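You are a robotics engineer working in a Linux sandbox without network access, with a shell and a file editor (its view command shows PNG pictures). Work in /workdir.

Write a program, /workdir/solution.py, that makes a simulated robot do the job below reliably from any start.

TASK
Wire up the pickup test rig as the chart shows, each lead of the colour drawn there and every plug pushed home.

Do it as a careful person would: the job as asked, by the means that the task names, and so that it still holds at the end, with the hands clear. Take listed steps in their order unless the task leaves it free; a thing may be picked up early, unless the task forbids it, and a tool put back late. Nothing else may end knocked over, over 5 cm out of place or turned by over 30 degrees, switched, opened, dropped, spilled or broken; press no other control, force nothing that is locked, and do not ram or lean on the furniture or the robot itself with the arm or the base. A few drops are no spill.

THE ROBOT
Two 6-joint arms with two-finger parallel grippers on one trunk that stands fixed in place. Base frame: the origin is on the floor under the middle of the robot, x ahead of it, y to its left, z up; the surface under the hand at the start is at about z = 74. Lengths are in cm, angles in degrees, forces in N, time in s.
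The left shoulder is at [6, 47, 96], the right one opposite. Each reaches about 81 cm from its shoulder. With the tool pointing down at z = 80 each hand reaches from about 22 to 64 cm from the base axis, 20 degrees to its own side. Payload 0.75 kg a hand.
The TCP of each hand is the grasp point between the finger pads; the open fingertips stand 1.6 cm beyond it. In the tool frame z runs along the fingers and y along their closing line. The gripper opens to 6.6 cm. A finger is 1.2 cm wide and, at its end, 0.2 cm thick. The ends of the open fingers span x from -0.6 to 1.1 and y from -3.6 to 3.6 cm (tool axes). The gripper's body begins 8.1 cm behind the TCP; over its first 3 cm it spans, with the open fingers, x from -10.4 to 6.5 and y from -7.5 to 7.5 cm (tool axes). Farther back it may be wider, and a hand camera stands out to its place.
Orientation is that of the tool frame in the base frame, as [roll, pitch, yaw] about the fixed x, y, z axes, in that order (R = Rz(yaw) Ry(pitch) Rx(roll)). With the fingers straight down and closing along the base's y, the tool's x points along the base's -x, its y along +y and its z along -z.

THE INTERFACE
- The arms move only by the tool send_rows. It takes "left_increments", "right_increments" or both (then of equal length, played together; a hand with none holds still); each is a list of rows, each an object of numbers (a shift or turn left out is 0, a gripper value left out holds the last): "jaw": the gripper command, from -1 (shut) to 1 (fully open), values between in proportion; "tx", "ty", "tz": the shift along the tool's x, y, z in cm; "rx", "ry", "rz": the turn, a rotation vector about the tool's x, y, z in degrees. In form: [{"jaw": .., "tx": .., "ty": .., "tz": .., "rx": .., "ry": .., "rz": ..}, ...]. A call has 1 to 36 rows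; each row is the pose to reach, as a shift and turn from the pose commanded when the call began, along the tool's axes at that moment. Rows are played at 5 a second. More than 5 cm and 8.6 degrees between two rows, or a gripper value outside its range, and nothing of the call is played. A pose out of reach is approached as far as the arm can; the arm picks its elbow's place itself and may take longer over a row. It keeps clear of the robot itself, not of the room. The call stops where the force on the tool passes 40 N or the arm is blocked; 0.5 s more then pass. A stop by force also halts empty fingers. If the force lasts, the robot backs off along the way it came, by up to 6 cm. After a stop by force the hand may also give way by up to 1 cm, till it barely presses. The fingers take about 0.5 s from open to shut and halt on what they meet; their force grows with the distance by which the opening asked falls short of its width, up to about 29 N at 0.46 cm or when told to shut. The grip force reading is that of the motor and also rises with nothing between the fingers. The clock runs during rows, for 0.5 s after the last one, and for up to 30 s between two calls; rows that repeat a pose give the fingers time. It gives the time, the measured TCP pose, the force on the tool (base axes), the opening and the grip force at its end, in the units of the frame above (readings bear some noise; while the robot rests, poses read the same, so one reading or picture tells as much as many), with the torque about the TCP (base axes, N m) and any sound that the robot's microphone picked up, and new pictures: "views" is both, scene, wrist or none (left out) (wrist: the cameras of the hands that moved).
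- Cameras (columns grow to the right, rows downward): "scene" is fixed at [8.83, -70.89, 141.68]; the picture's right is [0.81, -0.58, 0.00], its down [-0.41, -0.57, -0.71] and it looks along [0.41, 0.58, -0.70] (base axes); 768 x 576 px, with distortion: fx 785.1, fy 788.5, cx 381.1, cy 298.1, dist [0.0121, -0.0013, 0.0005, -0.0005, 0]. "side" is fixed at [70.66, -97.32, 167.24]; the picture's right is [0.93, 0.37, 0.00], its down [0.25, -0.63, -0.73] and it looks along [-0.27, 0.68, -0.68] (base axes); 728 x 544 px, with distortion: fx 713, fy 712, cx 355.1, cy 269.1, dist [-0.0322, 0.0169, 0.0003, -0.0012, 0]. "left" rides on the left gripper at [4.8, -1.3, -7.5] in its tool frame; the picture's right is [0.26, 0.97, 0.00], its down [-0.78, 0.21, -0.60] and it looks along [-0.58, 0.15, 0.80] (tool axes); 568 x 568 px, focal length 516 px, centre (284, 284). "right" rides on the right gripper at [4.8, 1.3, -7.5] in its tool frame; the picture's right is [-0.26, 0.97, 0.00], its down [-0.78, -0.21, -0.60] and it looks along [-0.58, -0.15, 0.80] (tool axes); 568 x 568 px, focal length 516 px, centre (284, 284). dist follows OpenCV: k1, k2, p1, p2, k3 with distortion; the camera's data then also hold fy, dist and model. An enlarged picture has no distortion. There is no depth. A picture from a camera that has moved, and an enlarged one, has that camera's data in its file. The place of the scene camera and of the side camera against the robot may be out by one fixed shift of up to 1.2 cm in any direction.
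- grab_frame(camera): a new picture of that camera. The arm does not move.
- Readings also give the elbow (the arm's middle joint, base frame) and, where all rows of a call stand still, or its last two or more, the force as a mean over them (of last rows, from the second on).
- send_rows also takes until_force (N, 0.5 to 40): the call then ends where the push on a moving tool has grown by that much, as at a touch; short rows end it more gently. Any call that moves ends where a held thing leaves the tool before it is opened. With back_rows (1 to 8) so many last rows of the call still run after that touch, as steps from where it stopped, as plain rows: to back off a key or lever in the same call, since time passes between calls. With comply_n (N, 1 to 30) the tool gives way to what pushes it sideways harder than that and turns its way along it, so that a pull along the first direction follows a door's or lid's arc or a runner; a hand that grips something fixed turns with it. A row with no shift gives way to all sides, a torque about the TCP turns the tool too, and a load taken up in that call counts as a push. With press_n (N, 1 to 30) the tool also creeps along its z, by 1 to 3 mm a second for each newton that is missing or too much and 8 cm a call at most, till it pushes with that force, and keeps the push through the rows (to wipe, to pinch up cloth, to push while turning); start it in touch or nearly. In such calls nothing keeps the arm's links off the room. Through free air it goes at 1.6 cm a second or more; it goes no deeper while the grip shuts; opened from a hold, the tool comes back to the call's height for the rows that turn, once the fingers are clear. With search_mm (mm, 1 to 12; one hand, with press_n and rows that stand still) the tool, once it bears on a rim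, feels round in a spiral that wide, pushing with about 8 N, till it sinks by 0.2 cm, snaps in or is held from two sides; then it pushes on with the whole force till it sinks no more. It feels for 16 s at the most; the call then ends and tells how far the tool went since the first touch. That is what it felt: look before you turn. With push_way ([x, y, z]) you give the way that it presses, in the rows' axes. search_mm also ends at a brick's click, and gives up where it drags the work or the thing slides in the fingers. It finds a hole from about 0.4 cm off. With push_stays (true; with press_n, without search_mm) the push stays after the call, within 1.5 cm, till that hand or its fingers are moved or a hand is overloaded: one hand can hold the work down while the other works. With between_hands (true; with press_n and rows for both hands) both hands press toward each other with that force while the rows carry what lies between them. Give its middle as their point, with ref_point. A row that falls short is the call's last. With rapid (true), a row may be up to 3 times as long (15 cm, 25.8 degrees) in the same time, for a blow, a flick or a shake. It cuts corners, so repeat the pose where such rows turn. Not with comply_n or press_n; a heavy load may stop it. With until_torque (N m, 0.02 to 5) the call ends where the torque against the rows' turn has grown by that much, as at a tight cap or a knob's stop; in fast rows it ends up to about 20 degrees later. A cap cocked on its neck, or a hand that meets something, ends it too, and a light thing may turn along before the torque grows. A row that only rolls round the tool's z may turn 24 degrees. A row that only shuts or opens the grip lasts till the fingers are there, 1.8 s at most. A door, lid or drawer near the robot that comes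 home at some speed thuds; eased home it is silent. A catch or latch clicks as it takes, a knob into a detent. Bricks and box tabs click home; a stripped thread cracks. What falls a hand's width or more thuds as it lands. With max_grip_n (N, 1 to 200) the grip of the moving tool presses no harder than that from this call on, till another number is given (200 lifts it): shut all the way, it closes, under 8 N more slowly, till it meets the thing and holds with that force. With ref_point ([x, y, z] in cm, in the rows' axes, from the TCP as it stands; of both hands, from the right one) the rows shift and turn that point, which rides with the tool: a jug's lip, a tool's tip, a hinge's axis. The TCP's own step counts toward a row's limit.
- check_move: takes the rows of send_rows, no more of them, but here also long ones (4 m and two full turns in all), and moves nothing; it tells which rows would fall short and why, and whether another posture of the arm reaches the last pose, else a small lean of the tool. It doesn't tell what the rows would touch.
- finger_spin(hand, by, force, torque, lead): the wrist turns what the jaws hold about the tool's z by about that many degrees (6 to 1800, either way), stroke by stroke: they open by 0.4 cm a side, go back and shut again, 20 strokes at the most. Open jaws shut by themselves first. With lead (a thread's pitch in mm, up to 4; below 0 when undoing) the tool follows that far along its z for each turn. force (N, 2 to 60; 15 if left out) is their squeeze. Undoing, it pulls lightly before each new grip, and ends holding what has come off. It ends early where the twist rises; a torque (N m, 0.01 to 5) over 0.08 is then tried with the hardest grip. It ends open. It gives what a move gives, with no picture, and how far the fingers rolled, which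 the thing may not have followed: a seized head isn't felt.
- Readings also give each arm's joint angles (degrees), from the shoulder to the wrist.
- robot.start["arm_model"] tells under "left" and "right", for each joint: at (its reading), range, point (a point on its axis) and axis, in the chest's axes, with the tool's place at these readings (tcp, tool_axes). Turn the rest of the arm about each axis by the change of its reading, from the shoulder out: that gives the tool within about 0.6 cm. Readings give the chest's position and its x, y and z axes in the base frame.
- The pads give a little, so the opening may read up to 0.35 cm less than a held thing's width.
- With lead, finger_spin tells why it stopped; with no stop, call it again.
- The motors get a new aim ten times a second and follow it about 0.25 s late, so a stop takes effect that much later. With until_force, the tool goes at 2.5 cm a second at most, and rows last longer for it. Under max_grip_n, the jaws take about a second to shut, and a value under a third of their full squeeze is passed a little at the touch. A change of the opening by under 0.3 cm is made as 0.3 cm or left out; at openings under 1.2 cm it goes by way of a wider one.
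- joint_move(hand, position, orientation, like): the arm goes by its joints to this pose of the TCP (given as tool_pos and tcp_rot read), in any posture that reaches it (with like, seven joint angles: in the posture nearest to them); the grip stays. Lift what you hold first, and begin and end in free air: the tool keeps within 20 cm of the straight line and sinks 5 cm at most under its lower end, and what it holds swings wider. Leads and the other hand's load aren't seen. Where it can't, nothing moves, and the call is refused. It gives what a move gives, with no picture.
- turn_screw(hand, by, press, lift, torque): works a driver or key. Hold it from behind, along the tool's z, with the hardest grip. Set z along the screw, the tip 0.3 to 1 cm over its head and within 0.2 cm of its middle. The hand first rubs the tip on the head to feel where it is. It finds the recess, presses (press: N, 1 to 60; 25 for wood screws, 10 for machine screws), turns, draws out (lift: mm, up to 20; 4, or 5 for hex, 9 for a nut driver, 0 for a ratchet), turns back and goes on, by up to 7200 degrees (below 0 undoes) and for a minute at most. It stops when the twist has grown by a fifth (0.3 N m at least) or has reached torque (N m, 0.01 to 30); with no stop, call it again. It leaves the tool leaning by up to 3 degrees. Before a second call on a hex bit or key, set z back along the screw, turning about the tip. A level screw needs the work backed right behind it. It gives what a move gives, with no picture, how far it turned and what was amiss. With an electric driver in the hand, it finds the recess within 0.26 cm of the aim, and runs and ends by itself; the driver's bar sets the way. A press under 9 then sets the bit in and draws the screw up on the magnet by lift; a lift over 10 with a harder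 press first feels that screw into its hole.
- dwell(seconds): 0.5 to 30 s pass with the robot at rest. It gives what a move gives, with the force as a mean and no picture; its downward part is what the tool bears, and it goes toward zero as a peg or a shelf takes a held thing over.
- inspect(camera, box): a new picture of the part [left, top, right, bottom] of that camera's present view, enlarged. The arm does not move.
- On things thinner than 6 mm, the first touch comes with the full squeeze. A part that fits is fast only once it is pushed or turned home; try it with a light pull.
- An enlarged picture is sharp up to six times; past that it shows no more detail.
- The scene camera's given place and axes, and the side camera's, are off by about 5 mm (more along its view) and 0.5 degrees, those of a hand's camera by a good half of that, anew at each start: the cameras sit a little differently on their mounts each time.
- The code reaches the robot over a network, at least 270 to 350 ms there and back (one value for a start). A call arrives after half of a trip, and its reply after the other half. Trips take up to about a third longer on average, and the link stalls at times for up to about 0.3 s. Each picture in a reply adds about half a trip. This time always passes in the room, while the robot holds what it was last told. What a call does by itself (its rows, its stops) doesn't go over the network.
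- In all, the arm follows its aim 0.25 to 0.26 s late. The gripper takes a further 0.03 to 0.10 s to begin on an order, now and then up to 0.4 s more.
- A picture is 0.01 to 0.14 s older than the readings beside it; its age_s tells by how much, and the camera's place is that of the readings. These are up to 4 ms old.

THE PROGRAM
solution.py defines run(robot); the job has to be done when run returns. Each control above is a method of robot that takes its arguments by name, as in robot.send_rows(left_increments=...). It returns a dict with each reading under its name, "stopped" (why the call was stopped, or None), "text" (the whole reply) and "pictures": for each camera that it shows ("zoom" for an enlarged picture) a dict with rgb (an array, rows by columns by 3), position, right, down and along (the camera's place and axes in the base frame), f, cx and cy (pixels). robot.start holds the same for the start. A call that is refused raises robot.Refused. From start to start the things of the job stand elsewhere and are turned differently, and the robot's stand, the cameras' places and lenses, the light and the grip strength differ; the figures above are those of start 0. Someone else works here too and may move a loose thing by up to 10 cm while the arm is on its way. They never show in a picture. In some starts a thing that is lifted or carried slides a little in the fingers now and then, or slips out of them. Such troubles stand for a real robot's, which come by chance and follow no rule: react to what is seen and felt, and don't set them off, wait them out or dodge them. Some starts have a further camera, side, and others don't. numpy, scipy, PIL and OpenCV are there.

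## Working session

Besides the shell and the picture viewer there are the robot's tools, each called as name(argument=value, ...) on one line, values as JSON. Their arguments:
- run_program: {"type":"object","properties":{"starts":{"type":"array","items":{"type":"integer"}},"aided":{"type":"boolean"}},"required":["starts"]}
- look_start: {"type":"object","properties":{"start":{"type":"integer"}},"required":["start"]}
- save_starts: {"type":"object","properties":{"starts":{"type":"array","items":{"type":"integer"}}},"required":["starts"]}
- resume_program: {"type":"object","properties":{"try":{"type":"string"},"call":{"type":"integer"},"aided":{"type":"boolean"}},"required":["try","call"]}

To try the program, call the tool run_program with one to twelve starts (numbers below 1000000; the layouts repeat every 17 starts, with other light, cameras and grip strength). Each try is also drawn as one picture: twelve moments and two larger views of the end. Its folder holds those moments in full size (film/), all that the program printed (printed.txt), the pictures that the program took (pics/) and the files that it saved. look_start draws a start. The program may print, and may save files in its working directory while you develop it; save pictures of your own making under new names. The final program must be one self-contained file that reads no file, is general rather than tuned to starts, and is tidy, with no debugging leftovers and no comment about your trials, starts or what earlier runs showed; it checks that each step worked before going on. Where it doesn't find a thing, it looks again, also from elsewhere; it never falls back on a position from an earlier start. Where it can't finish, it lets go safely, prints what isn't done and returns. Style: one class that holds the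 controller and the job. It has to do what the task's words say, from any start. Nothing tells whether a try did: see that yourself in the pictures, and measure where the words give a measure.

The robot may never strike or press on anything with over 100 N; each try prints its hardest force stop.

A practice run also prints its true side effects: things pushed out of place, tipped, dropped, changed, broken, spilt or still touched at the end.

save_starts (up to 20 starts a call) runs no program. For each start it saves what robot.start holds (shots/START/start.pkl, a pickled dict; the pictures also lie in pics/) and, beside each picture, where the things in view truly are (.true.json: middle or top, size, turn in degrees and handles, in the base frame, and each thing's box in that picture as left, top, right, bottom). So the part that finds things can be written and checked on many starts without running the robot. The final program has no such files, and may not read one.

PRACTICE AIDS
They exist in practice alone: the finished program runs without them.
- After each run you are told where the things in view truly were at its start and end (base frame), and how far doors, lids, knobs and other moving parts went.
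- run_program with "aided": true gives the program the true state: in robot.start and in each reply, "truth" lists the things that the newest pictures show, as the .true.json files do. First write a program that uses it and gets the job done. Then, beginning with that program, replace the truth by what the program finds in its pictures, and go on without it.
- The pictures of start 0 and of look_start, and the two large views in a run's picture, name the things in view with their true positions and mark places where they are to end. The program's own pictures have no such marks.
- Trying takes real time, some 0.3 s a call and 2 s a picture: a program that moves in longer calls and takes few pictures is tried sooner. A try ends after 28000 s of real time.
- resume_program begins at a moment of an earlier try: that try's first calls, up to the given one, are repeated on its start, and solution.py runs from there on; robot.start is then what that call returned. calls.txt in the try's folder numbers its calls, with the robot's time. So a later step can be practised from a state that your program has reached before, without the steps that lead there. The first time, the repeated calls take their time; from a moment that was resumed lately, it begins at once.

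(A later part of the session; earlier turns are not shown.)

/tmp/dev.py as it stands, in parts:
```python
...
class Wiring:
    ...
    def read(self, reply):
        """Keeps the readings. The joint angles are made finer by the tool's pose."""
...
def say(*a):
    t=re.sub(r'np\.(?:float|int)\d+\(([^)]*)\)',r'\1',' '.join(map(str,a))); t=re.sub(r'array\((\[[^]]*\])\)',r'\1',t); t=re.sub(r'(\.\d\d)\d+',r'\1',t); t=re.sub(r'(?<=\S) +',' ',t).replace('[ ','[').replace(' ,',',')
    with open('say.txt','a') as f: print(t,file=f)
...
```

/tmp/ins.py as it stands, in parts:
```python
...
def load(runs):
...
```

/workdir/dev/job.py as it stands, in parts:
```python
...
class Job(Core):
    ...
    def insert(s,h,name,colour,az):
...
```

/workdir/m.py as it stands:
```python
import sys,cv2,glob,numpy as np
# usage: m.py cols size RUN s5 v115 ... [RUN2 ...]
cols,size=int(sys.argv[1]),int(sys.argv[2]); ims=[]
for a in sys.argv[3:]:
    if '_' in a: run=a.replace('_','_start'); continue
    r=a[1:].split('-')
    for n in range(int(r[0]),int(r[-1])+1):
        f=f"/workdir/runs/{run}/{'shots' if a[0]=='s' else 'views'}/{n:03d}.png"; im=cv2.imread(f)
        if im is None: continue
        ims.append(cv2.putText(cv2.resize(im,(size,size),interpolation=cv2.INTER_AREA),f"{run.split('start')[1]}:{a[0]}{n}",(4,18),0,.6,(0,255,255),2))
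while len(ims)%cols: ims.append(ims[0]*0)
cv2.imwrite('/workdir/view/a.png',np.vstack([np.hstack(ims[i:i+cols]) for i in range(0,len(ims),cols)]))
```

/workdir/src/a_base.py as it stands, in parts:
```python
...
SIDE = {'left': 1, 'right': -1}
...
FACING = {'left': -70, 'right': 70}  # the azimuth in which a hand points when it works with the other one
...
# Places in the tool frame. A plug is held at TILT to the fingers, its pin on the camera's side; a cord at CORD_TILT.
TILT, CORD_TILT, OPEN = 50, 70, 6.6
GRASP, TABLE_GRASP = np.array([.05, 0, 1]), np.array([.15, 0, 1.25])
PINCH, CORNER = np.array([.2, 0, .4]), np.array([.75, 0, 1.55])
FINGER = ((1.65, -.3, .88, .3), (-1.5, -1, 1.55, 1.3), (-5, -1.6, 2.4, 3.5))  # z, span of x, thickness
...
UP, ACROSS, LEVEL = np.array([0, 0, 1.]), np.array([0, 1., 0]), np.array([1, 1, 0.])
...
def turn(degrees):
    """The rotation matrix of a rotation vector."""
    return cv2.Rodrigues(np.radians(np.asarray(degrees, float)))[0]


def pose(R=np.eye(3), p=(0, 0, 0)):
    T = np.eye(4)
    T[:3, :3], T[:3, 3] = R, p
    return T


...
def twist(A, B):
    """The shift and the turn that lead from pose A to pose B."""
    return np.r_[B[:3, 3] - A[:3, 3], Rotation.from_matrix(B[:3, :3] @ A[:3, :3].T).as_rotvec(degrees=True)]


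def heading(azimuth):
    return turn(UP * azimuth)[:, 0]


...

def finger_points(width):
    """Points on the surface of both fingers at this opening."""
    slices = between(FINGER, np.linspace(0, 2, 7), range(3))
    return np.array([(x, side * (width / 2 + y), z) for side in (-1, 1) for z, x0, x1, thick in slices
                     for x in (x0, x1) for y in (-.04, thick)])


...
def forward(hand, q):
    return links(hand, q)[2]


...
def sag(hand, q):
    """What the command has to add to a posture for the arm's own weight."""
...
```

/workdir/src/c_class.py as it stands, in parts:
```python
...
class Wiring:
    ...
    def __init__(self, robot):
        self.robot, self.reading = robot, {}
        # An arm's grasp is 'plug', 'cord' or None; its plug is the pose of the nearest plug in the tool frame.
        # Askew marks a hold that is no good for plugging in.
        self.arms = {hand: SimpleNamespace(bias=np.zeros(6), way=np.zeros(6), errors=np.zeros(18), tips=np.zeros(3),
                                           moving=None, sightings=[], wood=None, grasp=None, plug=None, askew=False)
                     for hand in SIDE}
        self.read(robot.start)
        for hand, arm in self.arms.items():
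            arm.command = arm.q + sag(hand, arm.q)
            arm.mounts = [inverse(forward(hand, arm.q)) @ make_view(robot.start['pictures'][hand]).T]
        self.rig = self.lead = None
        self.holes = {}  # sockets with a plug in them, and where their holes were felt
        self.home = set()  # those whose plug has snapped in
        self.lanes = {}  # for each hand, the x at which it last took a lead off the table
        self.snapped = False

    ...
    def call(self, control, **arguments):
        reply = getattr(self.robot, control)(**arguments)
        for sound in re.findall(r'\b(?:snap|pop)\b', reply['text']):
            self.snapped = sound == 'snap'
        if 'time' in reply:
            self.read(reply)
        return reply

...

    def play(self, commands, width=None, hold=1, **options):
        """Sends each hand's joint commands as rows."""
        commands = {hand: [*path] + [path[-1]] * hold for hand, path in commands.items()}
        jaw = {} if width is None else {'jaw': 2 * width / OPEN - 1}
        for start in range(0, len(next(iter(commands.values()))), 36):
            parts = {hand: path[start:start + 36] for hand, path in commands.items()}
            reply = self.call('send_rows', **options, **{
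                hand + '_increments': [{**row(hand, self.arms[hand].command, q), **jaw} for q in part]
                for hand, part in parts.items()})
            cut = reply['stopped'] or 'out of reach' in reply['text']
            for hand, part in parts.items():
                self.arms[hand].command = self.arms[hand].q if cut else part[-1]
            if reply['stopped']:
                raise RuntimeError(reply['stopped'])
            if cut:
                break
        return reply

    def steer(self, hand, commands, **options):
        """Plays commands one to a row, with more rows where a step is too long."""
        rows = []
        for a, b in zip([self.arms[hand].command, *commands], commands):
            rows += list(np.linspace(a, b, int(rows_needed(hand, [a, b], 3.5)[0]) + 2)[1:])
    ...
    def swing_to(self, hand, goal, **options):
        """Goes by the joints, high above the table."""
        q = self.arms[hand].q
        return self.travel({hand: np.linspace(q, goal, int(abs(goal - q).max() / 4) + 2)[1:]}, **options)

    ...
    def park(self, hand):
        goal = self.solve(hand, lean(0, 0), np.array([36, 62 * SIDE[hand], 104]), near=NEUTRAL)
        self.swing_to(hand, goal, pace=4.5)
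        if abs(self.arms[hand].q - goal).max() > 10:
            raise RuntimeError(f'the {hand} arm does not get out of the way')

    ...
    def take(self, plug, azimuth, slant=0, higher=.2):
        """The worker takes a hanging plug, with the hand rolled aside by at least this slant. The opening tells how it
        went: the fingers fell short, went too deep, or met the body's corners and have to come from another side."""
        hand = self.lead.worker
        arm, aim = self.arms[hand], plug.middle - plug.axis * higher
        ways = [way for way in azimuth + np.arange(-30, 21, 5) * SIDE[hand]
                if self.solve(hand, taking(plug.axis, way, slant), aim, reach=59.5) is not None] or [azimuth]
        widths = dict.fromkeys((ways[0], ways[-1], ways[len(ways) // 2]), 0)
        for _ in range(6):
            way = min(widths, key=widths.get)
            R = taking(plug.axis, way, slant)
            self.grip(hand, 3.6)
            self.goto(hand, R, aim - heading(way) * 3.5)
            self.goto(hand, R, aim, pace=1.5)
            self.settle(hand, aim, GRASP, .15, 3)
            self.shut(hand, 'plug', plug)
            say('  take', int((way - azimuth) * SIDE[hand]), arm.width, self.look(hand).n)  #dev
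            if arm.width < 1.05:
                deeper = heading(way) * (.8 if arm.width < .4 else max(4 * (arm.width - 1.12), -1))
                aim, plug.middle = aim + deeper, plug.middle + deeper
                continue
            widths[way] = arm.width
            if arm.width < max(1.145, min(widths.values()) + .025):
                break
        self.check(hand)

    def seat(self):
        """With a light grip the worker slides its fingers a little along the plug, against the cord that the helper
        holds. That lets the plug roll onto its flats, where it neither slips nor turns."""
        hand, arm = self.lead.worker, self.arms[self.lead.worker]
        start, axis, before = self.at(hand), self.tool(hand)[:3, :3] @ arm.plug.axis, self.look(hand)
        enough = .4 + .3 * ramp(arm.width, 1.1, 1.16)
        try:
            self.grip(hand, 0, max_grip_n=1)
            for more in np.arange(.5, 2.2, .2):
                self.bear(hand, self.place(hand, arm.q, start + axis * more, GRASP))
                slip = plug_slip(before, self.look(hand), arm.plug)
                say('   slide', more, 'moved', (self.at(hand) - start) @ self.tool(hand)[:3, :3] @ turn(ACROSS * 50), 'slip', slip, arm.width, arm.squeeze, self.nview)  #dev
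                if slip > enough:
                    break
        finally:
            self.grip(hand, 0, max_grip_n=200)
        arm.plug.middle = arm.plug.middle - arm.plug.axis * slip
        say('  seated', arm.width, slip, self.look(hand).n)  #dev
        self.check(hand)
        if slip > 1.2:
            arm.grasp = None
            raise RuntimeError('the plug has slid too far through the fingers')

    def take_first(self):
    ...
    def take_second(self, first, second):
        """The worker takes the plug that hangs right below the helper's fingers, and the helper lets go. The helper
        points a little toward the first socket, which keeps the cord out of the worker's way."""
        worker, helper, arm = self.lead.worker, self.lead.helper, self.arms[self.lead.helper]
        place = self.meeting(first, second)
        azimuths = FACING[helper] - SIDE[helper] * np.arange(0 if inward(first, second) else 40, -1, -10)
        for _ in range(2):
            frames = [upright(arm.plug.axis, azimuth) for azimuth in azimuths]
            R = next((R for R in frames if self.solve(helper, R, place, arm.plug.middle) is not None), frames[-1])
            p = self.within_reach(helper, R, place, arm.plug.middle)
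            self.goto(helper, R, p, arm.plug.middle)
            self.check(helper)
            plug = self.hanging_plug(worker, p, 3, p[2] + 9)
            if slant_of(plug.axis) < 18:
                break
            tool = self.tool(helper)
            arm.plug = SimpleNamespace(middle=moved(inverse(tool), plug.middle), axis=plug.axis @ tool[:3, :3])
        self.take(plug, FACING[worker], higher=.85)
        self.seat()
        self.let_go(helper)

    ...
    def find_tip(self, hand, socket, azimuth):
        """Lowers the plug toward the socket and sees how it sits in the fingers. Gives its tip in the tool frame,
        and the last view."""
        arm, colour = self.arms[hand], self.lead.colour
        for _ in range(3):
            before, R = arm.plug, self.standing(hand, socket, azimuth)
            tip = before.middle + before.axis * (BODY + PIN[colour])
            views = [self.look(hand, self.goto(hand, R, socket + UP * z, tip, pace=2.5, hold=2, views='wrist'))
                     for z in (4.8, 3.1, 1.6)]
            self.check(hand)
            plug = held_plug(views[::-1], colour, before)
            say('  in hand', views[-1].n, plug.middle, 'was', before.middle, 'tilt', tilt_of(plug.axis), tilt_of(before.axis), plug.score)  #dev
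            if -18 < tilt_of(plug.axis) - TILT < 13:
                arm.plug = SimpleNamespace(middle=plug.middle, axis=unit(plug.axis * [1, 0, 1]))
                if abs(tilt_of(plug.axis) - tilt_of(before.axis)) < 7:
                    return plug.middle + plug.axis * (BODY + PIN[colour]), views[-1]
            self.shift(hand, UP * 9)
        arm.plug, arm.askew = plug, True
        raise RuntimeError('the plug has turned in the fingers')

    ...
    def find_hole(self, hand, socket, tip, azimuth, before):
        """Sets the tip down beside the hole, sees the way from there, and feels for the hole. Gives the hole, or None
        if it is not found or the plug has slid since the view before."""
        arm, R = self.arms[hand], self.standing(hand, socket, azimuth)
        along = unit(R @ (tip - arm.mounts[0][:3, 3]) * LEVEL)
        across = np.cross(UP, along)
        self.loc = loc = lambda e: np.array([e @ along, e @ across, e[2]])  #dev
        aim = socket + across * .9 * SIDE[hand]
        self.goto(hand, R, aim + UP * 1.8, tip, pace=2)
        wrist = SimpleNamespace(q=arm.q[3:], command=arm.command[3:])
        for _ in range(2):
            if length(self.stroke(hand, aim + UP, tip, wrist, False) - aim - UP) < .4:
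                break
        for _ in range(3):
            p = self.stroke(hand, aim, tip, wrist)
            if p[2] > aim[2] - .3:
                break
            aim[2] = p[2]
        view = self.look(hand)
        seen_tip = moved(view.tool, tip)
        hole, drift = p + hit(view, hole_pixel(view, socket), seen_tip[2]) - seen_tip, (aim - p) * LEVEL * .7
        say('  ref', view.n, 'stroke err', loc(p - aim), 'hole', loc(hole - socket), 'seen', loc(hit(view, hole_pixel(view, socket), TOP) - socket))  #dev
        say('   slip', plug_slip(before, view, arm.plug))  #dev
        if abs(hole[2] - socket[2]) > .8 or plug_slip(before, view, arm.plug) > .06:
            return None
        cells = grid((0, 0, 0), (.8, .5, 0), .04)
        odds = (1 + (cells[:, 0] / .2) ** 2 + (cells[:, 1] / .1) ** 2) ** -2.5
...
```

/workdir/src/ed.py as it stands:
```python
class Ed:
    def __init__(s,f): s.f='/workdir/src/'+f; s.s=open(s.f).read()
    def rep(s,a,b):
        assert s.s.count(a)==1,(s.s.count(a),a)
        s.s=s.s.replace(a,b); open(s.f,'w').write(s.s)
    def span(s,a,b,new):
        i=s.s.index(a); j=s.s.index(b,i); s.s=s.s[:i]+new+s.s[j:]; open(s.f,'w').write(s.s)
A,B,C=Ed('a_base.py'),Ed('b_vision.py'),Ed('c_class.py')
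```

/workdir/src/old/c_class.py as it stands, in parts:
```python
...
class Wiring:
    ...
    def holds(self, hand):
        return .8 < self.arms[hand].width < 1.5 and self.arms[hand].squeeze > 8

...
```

```bash
cd /workdir; cat > /tmp/stops.py <<'E'
import pickle,numpy as np,sys,glob
exec(open('/workdir/src/a_base.py').read())
np.set_printoptions(precision=1,suppress=True,linewidth=200)
for f in sorted(glob.glob('runs/0[45]*_start*/log.pkl')):
    try: L=pickle.load(open(f,'rb'))
    except Exception: continue
    if not any(n=='joint_move' for n,k,o in L[:12]): continue
    P=lambda o,hand: pose(Rotation.from_euler('xyz',o[hand+'_tcp_rot'],degrees=True).as_matrix(),o[hand+'_tool_pos'])
    T=[(i,n,k,o) for i,(n,k,o) in enumerate(L) if 'time' in o]
    for j,(i,n,k,o) in enumerate(T[:-3]):
        if n!='send_rows': continue
        if o['stopped'] or ('out of reach' in o['text'] and len(sys.argv)>1):
            idle=[h for h in SIDE if h+'_increments' not in k]
            for h in idle:
                nx=T[j+1]
                print(f[5:17],i,h,np.array(o[h+'_tool_pos'])-T[j-1][3][h+'_tool_pos'], np.array(nx[3][h+'_tool_pos'])-o[h+'_tool_pos'] if h+'_increments' not in nx[2] else 'moved',(o['stopped'] or 'reach')[:110])
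E
python3 /tmp/stops.py 1 | head -60
```

```text
041_start35/ 219 left [-0.   0.   0.1] [-0.  0.  0.] reach
041_start38/ 572 right [-0. -0.  0.] [ 0. -0. -0.] stopped in row 9 (left hand): the force on the tool passed its limit at 40 N (the readings are from after the 
041_start38/ 641 left [ 0. -0.  0.] [-0. -0.  0.] reach
041_start38/ 724 right [0.  0.  0.1] [-0.1 -0.  -0.1] stopped in row 9 (left hand): the force on the tool passed its limit at 40 N (the readings are from after the 
041_start41/ 189 left [0. 0. 0.] moved stopped in row 1 (right hand): the force on the tool passed its limit at 40 N (the readings are from after the
041_start42/ 421 left [0.2 0.1 0. ] [ 0.  0. -0.] stopped in row 3 (right hand): the held thing left the tool; the commanded pose is now the measured one
041_start45/ 643 left [ 0. -0.  0.] [ 0. -0. -0.] reach
043_start21/ 180 right [0. 0. 0.] [0.  0.1 0.1] reach
043_start38/ 212 right [0. 0. 0.] [0. 0. 0.] reach
043_start38/ 325 right [0. 0. 0.] [ 0.   0.1 -0.1] reach
043_start45/ 360 right [ 0. -0.  0.] [0. 0. 0.] stopped in row 9 (left hand): the force on the tool passed its limit at 40 N (the readings are from after the 
043_start46/ 477 left [0. 0. 0.] [0. 0. 0.] stopped in row 9 (right hand): the force on the tool passed its limit at 40 N (the readings are from after the
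043_start46/ 497 right [0. 0. 0.] [ 0.   0.1 -0.1] reach
043_start48/ 437 right [0. 0. 0.] [0. 0. 0.] stopped in row 9 (left hand): the force on the tool passed its limit at 40 N (the readings are from after the 
044_start47/ 556 right [0. 0. 0.] [-0. -0.  0.] reach
044_start48/ 477 left [-0. -0.  0.] [ 0.  -0.1  0. ] reach
044_start58/ 188 left [0. 0. 0.] moved stopped in row 1 (right hand): the force on the tool passed its limit at 40 N (the readings are from after the
044_start58/ 429 right [-0.  0.  0.] [-0.  0.  0.] stopped in row 4 (left hand): the held thing left the tool; the commanded pose is now the measured one
044_start59/ 420 right [ 0.  0. -0.] [ 0.  0. -0.] stopped in row 9 (left hand): the held thing left the tool; the commanded pose is now the measured one
044_start59/ 425 right [ 0.  0. -0.] [0. 0. 0.] reach
044_start59/ 426 right [0. 0. 0.] [0. 0. 0.] reach
044_start61/ 119 right [ 0. -0.  0.] [ 0.  0. -0.] reach
044_start61/ 549 right [0. 0. 0.] [0.  0.1 0. ] reach
044_start68/ 369 right [0. 0. 0.] [ 0.  0. -0.] stopped in row 9 (left hand): the held thing left the tool; the commanded pose is now the measured one
044_start68/ 589 left [ 0. -0. -0.] [ 0.  -0.   0.1] reach
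045_start46/ 111 right [0.  0.  0.1] [ 0.  0. -0.] stopped in row 1 (left hand): the force on the tool passed its limit at 40 N (the readings are from after the 
045_start47/ 528 right [0. 0. 0.] moved reach
045_start47/ 530 left [-0.  0. -0.] moved stopped in row 6 (right hand): the arm was blocked; the commanded pose is now the measured one
045_start47/ 537 left [-0.   0.1  0. ] [-0.  0.  0.] stopped in row 7 (right hand): the force on the tool passed its limit at 44 N (the readings are from after the
045_start47/ 540 left [-0.  0.  0.] [0. 0. 0.] stopped in row 7 (right hand): the force on the tool passed its limit at 51 N (the readings are from after the
045_start47/ 543 left [0. 0. 0.] [0. 0. 0.] stopped in row 7 (right hand): the force on the tool passed its limit at 54 N (the readings are from after the
045_start47/ 548 left [ 0. -0. -0.] moved stopped in row 3 (right hand): the force on the tool passed its limit at 40 N (the readings are from after the
046_start48/ 464 left [ 0.8  0.4 -0. ] [0. 0. 0.] stopped in row 4 (right hand): the force on the tool passed its limit at 40 N (the readings are from after the
046_start48/ 528 right [-0. -0.  0.] [-0.  0.  0.] reach
046_start48/ 644 right [-0. -0.  0.] [-0. -0.  0.] reach
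046_start48/ 648 right [0. 0. 0.] [0. 0. 0.] reach
046_start48/ 662 left [0. 0. 0.] [-0.   0.   0.1] reach
046_start48/ 706 right [0.  0.  0.1] [ 0.  -0.   0.1] reach
046_start48/ 721 left [ 0. -0.  0.] [ 0. -0.  0.] reach
046_start53/ 111 right [0. 0. 0.] [0. 0. 0.] stopped in row 1 (left hand): the force on the tool passed its limit at 40 N (the readings are from after the 
046_start58/ 210 left [0. 0. 0.] moved stopped in row 1 (right hand): the force on the tool passed its limit at 40 N (the readings are from after the
046_start58/ 406 right [ 0. -0. -0.] [ 0.   0.  -0.1] reach
050_start35/ 212 right [0. 0. 0.] [-0.  0.  0.] reach
050_start38/ 480 right [0. 0. 0.] [-0.  0.  0.] reach
050_start58/ 140 left [ 0. -0.  0.] [-0.  0.  0.] reach
050_start58/ 279 left [-0.1 -0.1  0. ] [0. 0. 0.] stopped in row 2 (right hand): the held thing left the tool; the commanded pose is now the measured one
050_start58/ 649 right [ 0.  -0.  -0.1] [0. 0. 0.] stopped in row 7 (left hand): the force on the tool passed its limit at 40 N (the readings are from after the 
050_start58/ 653 right [0. 0. 0.] moved stopped in row 4 (left hand): the force on the tool passed its limit at 40 N (the readings are from after the 
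054_start109 898 left [-0.4 -0.7  0. ] [-0.1  0.3 -0.2] reach
054_start109 899 left [-0.1  0.3 -0.2] [-0.  -0.1 -0. ] stopped in row 3 (right hand): the arm was blocked (hand on the other arm); the commanded pose is now the meas
054_start109 926 left [0.4 0.4 0.1] [-1.  -1.2 -0.1] reach
054_start109 933 left [-0.1 -0.1  0.2] [ 0.  -0.   0.1] reach
054_start109 934 left [ 0.  -0.   0.1] [-0.1 -0.1  0.1] reach
054_start111 341 left [ 0. -0.  0.] [ 0. -0.  0.] reach
054_start118 229 left [ 0. -0.  0.] moved stopped in row 4 (right hand): the force on the tool passed its limit at 40 N (the readings are from after the
054_start118 575 left [ 0. -0.  0.] [ 0. -0. -0.] reach
```

```bash
cd /workdir; cat > /tmp/stops2.py <<'E'
import pickle,numpy as np,sys,glob
exec(open('/workdir/src/a_base.py').read())
np.set_printoptions(precision=1,suppress=True,linewidth=200)
P=lambda o,hand: pose(Rotation.from_euler('xyz',o[hand+'_tcp_rot'],degrees=True).as_matrix(),o[hand+'_tool_pos'])
for f in sorted(glob.glob('runs/04[4-9]*_start*/log.pkl')+glob.glob('runs/05*_start*/log.pkl')):
    try: L=pickle.load(open(f,'rb'))
    except Exception: continue
    if not any(n=='joint_move' for n,k,o in L[:12]): continue
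    for hand in SIDE:
        C=None; S=[]; ev=[]
        for i,(n,k,o) in enumerate(L):
            if 'time' not in o: continue
            if n=='joint_move' and k['hand']==hand: C=pose(Rotation.from_euler('xyz',k['orientation'],degrees=True).as_matrix(),k['position'])
            r=k.get(hand+'_increments'); cut=n=='send_rows' and (o['stopped'] or 'out of reach' in o['text'])
            if r and C is not None:
                l=r[-1]; C=C@pose(turn([l['rx'],l['ry'],l['rz']]),[l['tx'],l['ty'],l['tz']])
                if cut: C=P(o,hand); ev.append((i,len(S),'own '+('stop' if o['stopped'] else 'reach')))
                else:
                    q=np.delete(o[hand+'_joint angles'],2)
                    S.append((twist(P(o,hand),C)-twist(forward(hand,q),forward(hand,q+sag(hand,q))))[:3])
            elif cut: ev.append((i,len(S),'IDLE '+('stop' if o['stopped'] else 'reach')))
        S=np.array(S)
        for i,j,w in ev:
            if j>20 and len(S)>j+10: print(f[5:17],hand,i,w,np.median(S[j-30:j] if j>30 else S[:j],0),np.median(S[j:j+30],0))
E
python3 /tmp/stops2.py | sort -k4,5 | awk '{print}' | cut -c1-100
```

```text
044_start47/ right 556 IDLE reach [-0.  -0.1 -0.2] [-0.  -0.1 -0.2]
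044_start48/ left 477 IDLE reach [-0.1  0.  -0.2] [-0.1  0.  -0.6]
044_start61/ right 119 IDLE reach [-0.1 -0.   0. ] [ 0.  -0.  -0.4]
044_start61/ right 549 IDLE reach [ 0.   0.1 -0.3] [ 0.  -0.1  0.2]
044_start68/ left 589 IDLE reach [-0.   0.1 -1.4] [-0.1  0.5 -1.2]
046_start48/ left 662 IDLE reach [-0.3 -0.  -1.4] [-0.6  0.6 -1.8]
046_start48/ left 721 IDLE reach [-0.1  0.2 -1.4] [-0.6  0.7 -2.3]
046_start48/ right 528 IDLE reach [-0.3 -0.5 -0.9] [-0.2 -0.5 -1. ]
046_start48/ right 644 IDLE reach [-0.4 -0.6 -0.9] [-0.2 -0.4 -0.9]
046_start48/ right 648 IDLE reach [-0.4 -0.5 -0.9] [-0.3 -0.4 -1. ]
046_start48/ right 706 IDLE reach [-0.3 -0.6 -1. ] [-0.   0.1 -0.7]
046_start58/ right 406 IDLE reach [ 0.1 -0.  -1.7] [-0.4 -0.3 -1.7]
050_start35/ right 212 IDLE reach [ 0.  -0.  -0.2] [-0.1 -0.  -0.4]
050_start38/ right 480 IDLE reach [ 0.1  0.  -0.2] [-0.1  0.1 -0.5]
050_start58/ left 140 IDLE reach [-0.1 -0.1 -0.7] [-0.  -0.1 -0.5]
054_start109 left 898 IDLE reach [-0.1 -0.1  0.2] [-2.6 -3.2  1.3]
054_start109 left 926 IDLE reach [-0.1 -0.1  0.3] [-2.6 -3.3  1.3]
054_start109 left 933 IDLE reach [-0.1 -0.1  0.3] [-2.6 -3.3  1.3]
054_start109 left 934 IDLE reach [-0.1 -0.1  0.3] [-2.6 -3.3  1.3]
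054_start111 left 341 IDLE reach [ 0.   0.1 -0.1] [ 0.1  0.1 -0.5]
054_start118 left 575 IDLE reach [-0.1  0.   0. ] [ 0.   0.1 -0.1]
044_start58/ left 188 IDLE stop [-0.1  0.  -0.3] [ 0.3  0.  -0.1]
044_start58/ right 429 IDLE stop [-0.3 -0.5 -2.1] [-0.2 -0.6 -1.5]
044_start68/ right 369 IDLE stop [ 0.  -0.1 -0.3] [ 0.1  0.1 -0.1]
045_start46/ right 111 IDLE stop [-0.  -0.  -0.5] [-0.1  0.1 -0.2]
045_start47/ left 530 IDLE stop [-0.   0.1 -0.2] [-0.3  0.4 -0.5]
045_start47/ left 537 IDLE stop [-0.1  0.1 -0.3] [-0.3  0.4 -1. ]
045_start47/ left 540 IDLE stop [-0.1  0.1 -0.3] [-0.3  0.4 -1. ]
045_start47/ left 543 IDLE stop [-0.1  0.1 -0.3] [-0.3  0.4 -1. ]
045_start47/ left 548 IDLE stop [-0.1  0.1 -0.3] [-0.3  0.4 -1. ]
046_start48/ left 464 IDLE stop [-0.1 -0.1 -0.1] [-0.4  0.  -1.1]
046_start53/ right 111 IDLE stop [-0.  -0.  -0.7] [ 0.   0.  -0.3]
046_start58/ left 210 IDLE stop [-0.1  0.  -0.4] [0.1 0.  0. ]
050_start58/ left 279 IDLE stop [-0.  -0.  -0.5] [-0.   0.1 -0.4]
050_start58/ right 649 IDLE stop [-0.3 -0.2 -2.3] [-0.2  0.  -2.7]
050_start58/ right 653 IDLE stop [-0.3 -0.2 -2.3] [-0.2  0.  -2.7]
054_start109 left 899 IDLE stop [-0.1 -0.1  0.2] [-2.6 -3.2  1.3]
054_start118 left 229 IDLE stop [-0.  -0.1 -0.6] [-0. -0. -0.]
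044_start47/ left 556 own reach [-0.   0.1 -0.5] [-0.5  0.3 -1.1]
044_start48/ right 477 own reach [ 0.  -0.  -0.3] [ 0.1  0.  -0.8]
044_start59/ left 425 own reach [ 0.   0.1 -0.5] [-0.5  0.4 -0.8]
044_start59/ left 426 own reach [ 0.   0.1 -0.5] [-0.5  0.4 -0.8]
044_start61/ left 119 own reach [-0.   0.  -0.5] [ 0.6  0.1 -0.1]
044_start61/ left 549 own reach [ 0.5 -0.  -0. ] [-0.2  0.2 -0.9]
044_start68/ right 589 own reach [-0.  -0.  -0.2] [ 0.  -0.1 -0.8]
045_start47/ left 528 own reach [-0.   0.1 -0.2] [-0.3  0.4 -0.5]
046_start48/ left 528 own reach [-0.   0.  -0.2] [-0.4 -0.  -1.2]
046_start48/ left 644 own reach [-0.4  0.  -0.8] [-0.5  0.2 -1.6]
046_start48/ left 648 own reach [-0.4  0.  -1. ] [-0.5  0.5 -1.8]
046_start48/ left 706 own reach [-0.2 -0.1 -1.3] [-0.6  0.6 -1.8]
046_start48/ right 662 own reach [-0.3 -0.5 -0.8] [-0.3 -0.5 -1. ]
046_start48/ right 721 own reach [-0.3 -0.6 -1. ] [-0.   0.1 -0.7]
046_start58/ left 406 own reach [0.2 0.2 0.2] [ 0.   0.2 -0.7]
050_start35/ left 212 own reach [-0.1  0.  -0.4] [-0.1  0.5 -0.3]
050_start38/ left 480 own reach [-0.1  0.  -0.3] [ 0.1  0.2 -1.2]
050_start58/ right 140 own reach [-0.   0.  -0.3] [ 0.3 -0.1 -2.3]
054_start109 right 898 own reach [-0.2  0.1 -0.7] [-1.5  0.9 -2.5]
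054_start109 right 926 own reach [-3.1  2.3 -2.5] [-0.4  0.  -1.8]
054_start109 right 933 own reach [-3.1  2.3 -2.5] [-0.5  0.1 -2.2]
054_start109 right 934 own reach [-3.1  2.3 -2.5] [-0.5  0.1 -2.2]
054_start111 right 341 own reach [-0.1  0.  -0.5] [-0.1 -0.2 -1.3]
054_start118 right 575 own reach [-0.4  0.  -1. ] [-0.4 -0.4 -1.6]
044_start58/ left 331 own stop [ 0.4  0.  -0. ] [-0.1  0.1 -1.2]
044_start58/ left 429 own stop [-0.9  0.6 -2. ] [-0.2  0.1 -0.9]
044_start58/ right 188 own stop [-0.   0.  -0.4] [-0.2  0.1 -1.3]
044_start58/ right 331 own stop [ 0.   0.1 -2. ] [-0.  -0.1 -2. ]
044_start59/ left 420 own stop [ 0.   0.1 -0.5] [-0.4  0.4 -0.8]
044_start68/ left 369 own stop [ 0.  -0.1 -0.6] [-0.1  0.1 -1.8]
045_start46/ left 111 own stop [ 0.   0.1 -0.4] [-0.5  0.1 -2. ]
045_start49/ left 423 own stop [ 0.  -0.  -0.1] [-0.1  0.1 -0.6]
045_start49/ right 423 own stop [-0.  -0.1 -0.2] [-0.1 -0.1 -1.3]
046_start48/ right 464 own stop [ 0.   0.1 -0.1] [-0.1 -0.4 -0.9]
046_start53/ left 111 own stop [-0.1  0.1 -0.8] [-0.3  0.2 -2.3]
046_start58/ right 210 own stop [-0.  -0.  -0.5] [-0.2 -0.1 -1.3]
050_start58/ right 279 own stop [-0.  -0.3 -2.5] [-0.2 -0.  -2.2]
054_start109 right 899 own stop [-0.2  0.1 -0.7] [-1.5  0.9 -2.5]
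054_start118 right 229 own stop [-0.  -0.1 -0.3] [-0.4 -0.1 -1.5]
```

```bash
cd /workdir; python3 - <<'E'
import pickle,numpy as np
L=pickle.load(open('runs/054_start109/log.pkl','rb'))
for i in range(0,6):
    n,k,o=L[i]
    odd=[l[:250] for l in o.get('text','').split('\n') if 'reach' in l or not l.startswith(('left','right','time','chest','truth'))]
    print(i,n,{a:b for a,b in k.items() if 'incr' not in a},o['time'],o['left_tool_pos'],o['right_tool_pos'],odd)
for i in range(890,906):
    n,k,o=L[i]
    if 'time' in o:
        odd=[l[:250] for l in o['text'].split('\n') if 'reach' in l or not l.startswith(('left','right','time','chest','truth'))]
        print(i,n,[x[0] for x in k if 'incr' in x],o['time'],o['left_tool_pos'],o['right_tool_pos'],o['left_contact_force'],odd)
E
sed -n 455,475p runs/054_start109/say.txt | cut -c1-260; grep -rn "command = " src/old/c_class_045.py | head
```

```text
0 start {} 0.0 [31.31, 16.49, 105.34] [28.11, -6.47, 105.02] []
1 send_rows {} 3.5 [36.04, 61.78, 104.94] [28.08, -6.52, 105.05] []
2 joint_move {'hand': 'left', 'position': [35.87772877882798, 62.037420495659035, 105.74661046520632], 'like': [-26.626904858138303, -5.725689238933471, 0.0, 97.11962801520595, -0.14946751747142595, 87.09990436077204, -26.776904858138302], 'orientation': [179.18790317540257, 1.2772722458430592, 179.83534749562077]} 4.6 [35.94, 61.93, 104.95] [28.08, -6.52, 105.06] []
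3 send_rows {} 8.8 [35.93, 61.93, 104.98] [36.11, -62.09, 104.93] []
4 joint_move {'hand': 'right', 'position': [35.8898206583721, -62.0132990347704, 105.7465583388117], 'like': [-26.626904858138303, -5.725689238933471, 0.0, 97.11962801520595, -0.07197203730761957, 87.09990436077204, -26.776904858138302], 'orientation': [-179.25707792898825, 1.3121906105649277, -179.83879571531833]} 9.9 [35.92, 61.94, 104.98] [36.01, -62.05, 104.99] []
  pinch [48.92 5.18 97.22] kink 0.0 azimuth -70 [0.2 -2.26 5.23]
  shot 12
 step black ['tone in'] [] None cord call 881 t 2121.8
  hanging [332, 333] [([1.79, -1.55, -0.72], [0.12, -0.73, -0.67], 0.75)]
  hanging [335, 336] [([1.54, -1.9, -1.02], [0.37, -0.24, -0.9 ], 0.73)]
  take -25 0.0 337
   TEXT ['right hand out of reach, approached as far as the arm can: row 1 (row 1: the arm is stretched; short by 0.0 cm']
   TEXT ['stopped in row 3 (right hand): the arm was blocked (hand on the other arm); the commanded pose is now the meas']
FAIL stopped in row 3 (right hand): the arm was blocked (hand on the other arm); the commanded pose is now the measured one call 899 [0.0, 3.6]
  shot 13
 step black ['tone in'] [] None cord call 905 t 2194.0
  hanging [340, 341] [([2.64, 3.14, -2.47], [0.29, 0.1, -0.95], 0.75), ([2.94, -1.93, 3.5 ], [0.8, 0.37, -0.47], 0.54)]
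  take -25 0.0 342
  take -25 0.0 343
   TEXT ['right hand out of reach, approached as far as the arm can: row 1 (row 1: the arm is stretched; short by 0.0 cm']
FAIL the right hand does not reach that far call 927 [0.0, 3.67]
  shot 14
   TEXT ['right hand out of reach, approached as far as the arm can: row 22 (row 22: joint 6 at its end (1 is at the sho']
   TEXT ['right hand out of reach, approached as far as the arm can: row 9 (row 9: joint 6 at its end (1 is at the shoul']
 step black ['tone in'] [] None cord call 935 t 2264.8
  hanging [346, 347] [([1.95, 2.58, -2.04], [0.3, 0.07, -0.95], 0.75), ([3.76, 0.64, -1.74], [-0.85, -0.47, -0.23], 0.6), ([4.2, 1.92, -2.1 ], [0.3, 0.9, -0.33], 0.55), ([4.75, -1.08, 2.89], [0.13, 0.07, -0.99], 0.55)]
16:            arm.command = arm.q + sag(hand, arm.q)
152:                self.arms[hand].command = self.arms[hand].q if cut else part[-1]
211:        command = q + sag(hand, q) + arm.bias + arm.way * FRICTION + strain(hand, q, point, force)Traceback (most recent call last):
  File "<stdin>", line 6, in <module>
KeyError: 'time'
```

```bash
cd /workdir; grep -n "step red" runs/054_start115/say.txt | head -3; awk '/step red \[.battery/{f=1} f' runs/054_start115/say.txt | grep -v "press\|shift\|slip 0.0 *$" | head -50 | cut -c1-170; python3 m.py 5 300 054_115 v261-270
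```

```text
353: step red [] [] None None call 601 t 1563.8
360: step red [] [] plug None call 612 t 1606.8
364: step red [] [] plug cord call 623 t 1662.0
 step red ['battery'] [] None cord call 643 t 1706.6
  hanging [259, 260] [([-0.61, -0.68, -0.16], [-0.07, -0.11, -0.99], 0.75)]
  take -30 1.14 261
   slide 0.5 moved [-0.02 0.09 0.29] slip 0.18 1.22 2.1 263
   slide 0.7 moved [-0.02 0.11 0.59] slip 0.50 1.19 1.0 264
   slide 0.89 moved [0.02 0.03 0.96] slip 1.06 1.16 0.2 265
  seated 0.99 1.06 266
 step red ['battery'] [] plug None call 665 t 1753.4
  approach amp power -70.58 50.96
  carried [-0.06 0.09 -0.12] [[0.5, 0.9, 2.0]]
  in hand 269 [0.33 0.15 1.17] was [-0.05 0. 0.85] tilt 60.05 50.02 0.58
  in hand 272 [0.34 0.14 1.17] was [0.33 0.15 1.17] tilt 61.17 60.05 0.62
  ref 273 stroke err [0.17 0.19 -0.02] hole [1.25 -0.15 -0.35] seen [0.02 -0.01 0. ]
   slip 0.11
  NO ENTRY
  in hand 276 [0.34 0.08 1.17] was [0.34 0.14 1.17] tilt 60.83 61.17 0.55
  ref 277 stroke err [0.05 0.04 -0.03] hole [1.32 -0.15 -0.37] seen [-0.06 0. 0. ]
   slip 0.03
  try [0. 0.] got [-0.14 0.04 -0.26]
   slip 0.05 278
  SHALLOW
  in hand 283 [0.34 0.08 1.17] was [0.34 0.08 1.17] tilt 66.73 60.83 0.54
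  in hand 286 [0.34 0.09 1.17] was [0.34 0.08 1.17] tilt 67.08 60.83 0.54
  in hand 289 [0.32 0.1 1.17] was [0.34 0.08 1.17] tilt 66.05 60.83 0.54
FAIL the plug has turned in the fingers call 706 [0.9, 3.04]
  shot 7
 step red ['battery'] [] plug None call 711 t 1858.5
  pinch [39.11 16.35 96.53] kink 0.0 azimuth 70 [0.66 0.98 5.47]
  shot 8
 step red ['battery'] [] None cord call 723 t 1885.8
  hanging [294, 295] [([1.03, -0.03, 0.38], [-0.01, -0.15, -0.99], 0.76)]
  take -30 1.09 296
   slide 0.5 moved [-0.06 0.04 0.3 ] slip 0.12 1.16 2.2 298
   slide 0.7 moved [-0.06 0.05 0.5 ] slip 0.28 1.14 2.1 299
   slide 0.89 moved [-0.1 -0.02 0.84] slip 0.67 0.95 17.3 300
  seated 0.9 0.67 301
 step red ['battery'] [] plug None call 745 t 1931.7
  approach amp power -70.58 50.96
  carried [-0.15 0.08 -0.25] [[0.6, 1.1, 2.4]]
  in hand 304 [0.71 0.14 1.51] was [0.27 -0. 1.16] tilt 61.91 50.35 0.52
  in hand 307 [0.71 0.15 1.51] was [0.71 0.14 1.51] tilt 62.51 61.91 0.57
  ref 308 stroke err [0.11 -0.07 -0.04] hole [1.47 -0.17 -0.46] seen [0.02 -0.01 0. ]
   slip 0.01
  try [0. 0.] got [0.07 -0.09 0.04]
   slip 0.0 309
  try [-0.04 -0. ] got [-0.05 0.06 0. ]
   slip 0.03 310
  try [0. 0.] got [0.09 0.07 0.02]
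   slip 0.03 311
  try [-0.08 -0.04] got [-0.1 -0.05 -0.03]
```

View /workdir/view/a.png

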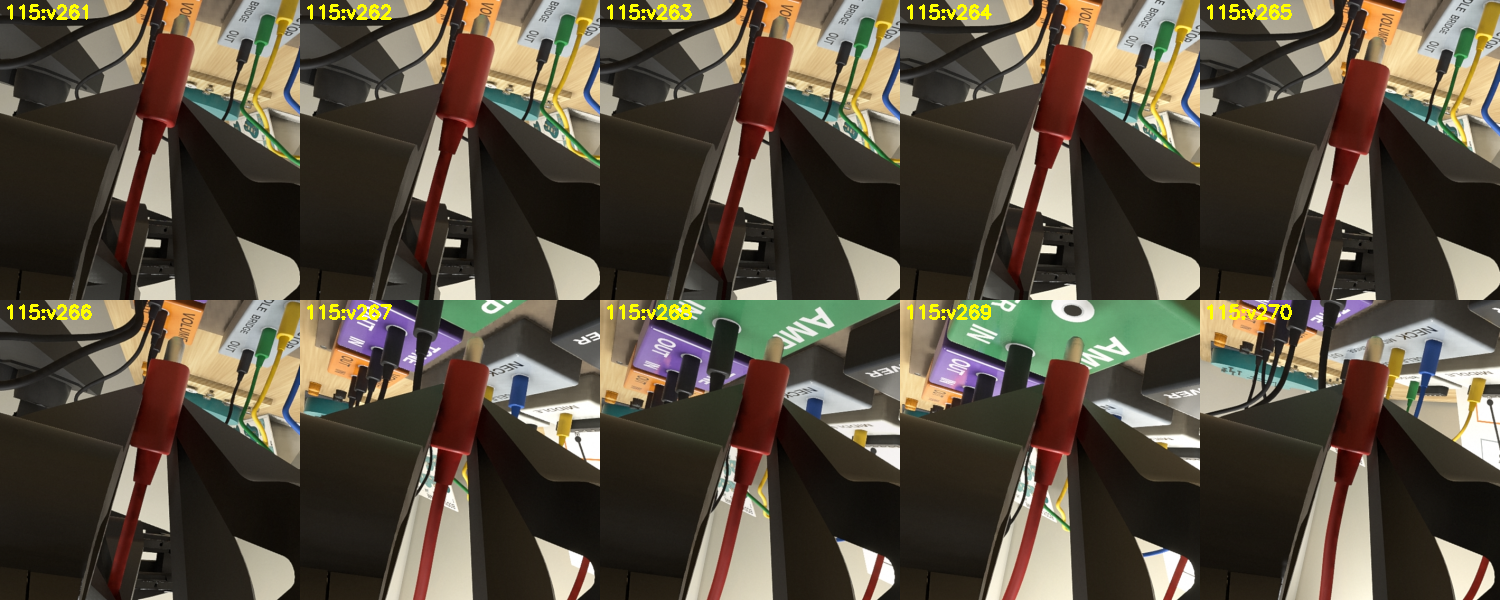

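```bash
cd /workdir; python3 - <<'E'
import re,glob,numpy as np
R=[]
for f in sorted(glob.glob('runs/054_*/say.txt')):
    L=open(f).read().split('\n')
    for i,l in enumerate(L):
        if l.startswith('  seated'):
            w,s=map(float,l.split()[1:3])
            for m in L[i+1:i+12]:
                if m.startswith('  ref'):
                    h=[float(x) for x in re.search(r'hole \[([^]]*)\]',m).group(1).replace(',',' ').split()]
                    R.append((w,s,h[0],h[2],f[14:17])); break
R.sort()
for r in R[:14]: print(r)
A=np.array([r[:4] for r in R])
for a,b in((1.05,1.075),(1.075,1.095),(1.095,1.115),(1.115,1.3)):
    m=(A[:,0]>=a)&(A[:,0]<b); print(a,b,m.sum(),np.percentile(A[m,2],[0,25,50,75,100]).round(2))
E
```

```text
(0.83, 0.7, 1.63, -0.46, '115')
(0.9, 0.67, 1.47, -0.46, '115')
(0.99, 1.06, 1.25, -0.35, '115')
(1.05, 0.42, -0.2, 0.23, '109')
(1.05, 0.95, 1.05, -0.27, '115')
(1.06, 0.42, 0.12, -0.1, '102')
(1.06, 0.43, 0.21, -0.15, '111')
(1.06, 0.43, 0.34, -0.21, '111')
(1.06, 0.45, 0.23, -0.16, '102')
(1.06, 0.59, 0.1, -0.09, '102')
(1.08, 0.4, 0.18, -0.08, '48/')
(1.08, 0.41, 0.02, -0.0, '107')
(1.08, 0.41, 0.19, -0.12, '103')
(1.08, 0.42, 0.16, -0.13, '104')
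1.05 1.075 7 [-0.2   0.11  0.21  0.29  1.05]
1.075 1.095 55 [-0.19  0.1   0.2   0.3   0.81]
1.095 1.115 19 [-0.03  0.14  0.26  0.3   0.47]
1.115 1.3 5 [-0.2  -0.13 -0.01  0.12  0.22]
```

```bash
cd /workdir/src; cp c_class.py old/c_class_054.py; cp a_base.py old/a_base_054.py; cp b_vision.py old/b_vision_054.py; python3 - <<'E'
from ed import *
C.rep('''            cut = reply['stopped'] or 'out of reach' in reply['text']
            for hand, part in parts.items():
                self.arms[hand].command = self.arms[hand].q if cut else part[-1]
            if reply['stopped']:
                raise RuntimeError(reply['stopped'])
            if cut:
                break
        return reply
''','''            if reply['stopped']:
                self.anchor(*SIDE)
                raise RuntimeError(reply['stopped'])
            if 'out of reach' in reply['text']:
                self.anchor(*parts)
                break
            for hand, part in parts.items():
                self.arms[hand].command = part[-1]
        return reply
''')
C.rep('''    def play(self, commands, width=None, hold=1, **options):
''','''    def anchor(self, *hands):
        """Commands the postures that the arms are in, so that it is known where the next rows start from."""
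        for hand in hands:
            arm = self.arms[hand]
            arm.command = arm.q + sag(hand, arm.q)
            T, like = forward(hand, arm.command), np.insert(arm.command, 2, 0)
            with suppress(self.robot.Refused):
                self.call('joint_move', hand=hand, position=T[:3, 3].tolist(), like=like.tolist(),
                          orientation=Rotation.from_matrix(T[:3, :3]).as_euler('xyz', degrees=True).tolist())

    def play(self, commands, width=None, hold=1, **options):
''')
C.rep('''        self.swing_to(hand, goal, pace=4.5)
        if abs''','''        self.swing_to(hand, goal, pace=4.5)
        self.anchor(hand)
        if abs''')
C.rep('''        for hand, arm in self.arms.items():
            self.park(hand)
            T = forward(hand, arm.command)
            self.call('joint_move', hand=hand, position=T[:3, 3].tolist(), like=np.insert(arm.command, 2, 0).tolist(),
                      orientation=Rotation.from_matrix(T[:3, :3]).as_euler('xyz', degrees=True).tolist())
''','''        for hand in SIDE:
            self.park(hand)
''')
C.rep('''        aim = socket + across * .9 * SIDE[hand]
''','''        aim = socket + across * .9 * SIDE[hand] + UP * .15
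''')
C.rep('''            if p[2] > aim[2] - .3:
                break
            aim[2] = p[2]
''','''            if p[2] > aim[2] - .4:
                break
            aim[2] = p[2] + .1
''')
C.rep('''        holds. That lets the plug roll onto its flats, where it neither slips nor turns."""''','''        holds. That lets the plug roll onto its flats, where it neither slips nor turns. Gives how far it slid."""''')
C.rep('''        if slip > 1.2:
            arm.grasp = None
            raise RuntimeError('the plug has slid too far through the fingers')
''','''        return slip
''')
C.rep('''        self.take(plug, FACING[worker], higher=.85)
        self.seat()
''','''        for _ in range(3):
            self.take(plug, FACING[worker], higher=.85)
            if self.seat() < 1.2 and self.arms[worker].width > LEAST_WIDTH:
                break
            plug.middle = plug.middle + heading(FACING[worker]) * depth_missing(self.arms[worker].width)
''')
C.rep('''            if arm.width < 1.05:
                deeper = heading(way) * (.8 if arm.width < .4 else max(4 * (arm.width - 1.12), -1))
''','''            if arm.width <= LEAST_WIDTH:
                deeper = heading(way) * depth_missing(arm.width)
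''')
A.rep('''TILT, CORD_TILT, OPEN = 50, 70, 6.6
''','''TILT, CORD_TILT, OPEN = 50, 70, 6.6
LEAST_WIDTH = 1.045  # the opening when the fingertips have a plug's body between them is more than this
''')
A.rep('''def finger_points(width):''','''def depth_missing(width):
    """How much farther the fingers should have gone past a plug, by the opening that they shut to."""
    return .8 if width < .4 else np.clip(4 * (width - 1.12), -1, 0)


def finger_points(width):''')
E
grep -n "def ramp" -A4 *.py | head; python3 build.py x_full.py; cat x_back.py x_sab.py
```

```text
b_vision.py:132:def ramp(x, start, end):
b_vision.py-133-    return np.clip((x - start) / (end - start), 0, 1)
b_vision.py-134-
b_vision.py-135-
b_vision.py-136-def paint(L, colour):
import random
class X(Dev):
    def wire(s,*a):
        s.armed=s.rng.random()<.14
        return Dev.wire(s,*a)
    def find_tip(s,hand,socket,azimuth):
        r=Dev.find_tip(s,hand,socket,azimuth)
        if s.armed and hand==s.lead.worker and any(x in s.home for x in s.lead.sockets):
            s.armed=False; s.shift(hand,UP*9); s.arms[hand].askew=True; s.fails-=1; say('SABOTAGE','H'); raise RuntimeError('askew on purpose')
        return r
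def run(robot):
    s=X(robot); s.rng=random.Random(int(sum(robot.start['left_tool_pos'])*100))
    try: s.work(); say('home',len(s.home),s.reading['time'])
    finally: s.save()
import inspect, random
class Sab(Dev):
    KINDS='ABCDEF'; SHARE=.4
    def wire(s,*a):
        s.armed=s.rng.choice(s.KINDS) if s.rng.random()<s.SHARE else None
        return Dev.wire(s,*a)
    def play(s,commands,width=None,hold=1,**options):
        n=len(next(iter(commands.values()))); victim=None
        if getattr(s,'armed',None) and n>3:
            st=[f.function for f in inspect.stack(0)[1:6]]; L=s.lead; taken=any(x in s.holes for x in L.sockets); k=s.armed
            if k=='A' and st[:3]==['travel','goto','dangle']: victim=next(iter(commands))
            if k in 'BC' and st[:2]==['travel','carry'] and not taken: victim=L.worker if k=='B' else L.helper
            if k=='D' and st[:3]==['travel','goto','take_second'] and taken and L.helper in commands: victim=L.helper
            if k=='E' and st[:2]==['travel','carry'] and taken: victim=L.worker
            if k=='F' and st[:3]==['travel','shift','pick']: victim=next(iter(commands))
        if victim and s.arms[victim].grasp:
            k=max(1,int(s.rng.uniform(.2,.95)*n)); say('SABOTAGE',s.armed,victim,k,n,'call',s.calls); s.armed=None
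            Dev.play(s,{h:p[:k] for h,p in commands.items()},width,0)
            s.grip(victim,3.5); s.grip(victim,3.5); s.grip(victim,0)
            if s.arms[victim].grasp=='plug' or s.rng.random()<.5: raise RuntimeError('let go on purpose')
            commands={h:p[k:] for h,p in commands.items()}
        return Dev.play(s,commands,width,hold,**options)
def run(robot):
    s=Sab(robot); s.rng=random.Random(int(sum(robot.start['left_tool_pos'])*100)+SEED)
    try: s.work(); say('home',len(s.home),s.reading['time'])
    finally: s.save()
SEED=1
```

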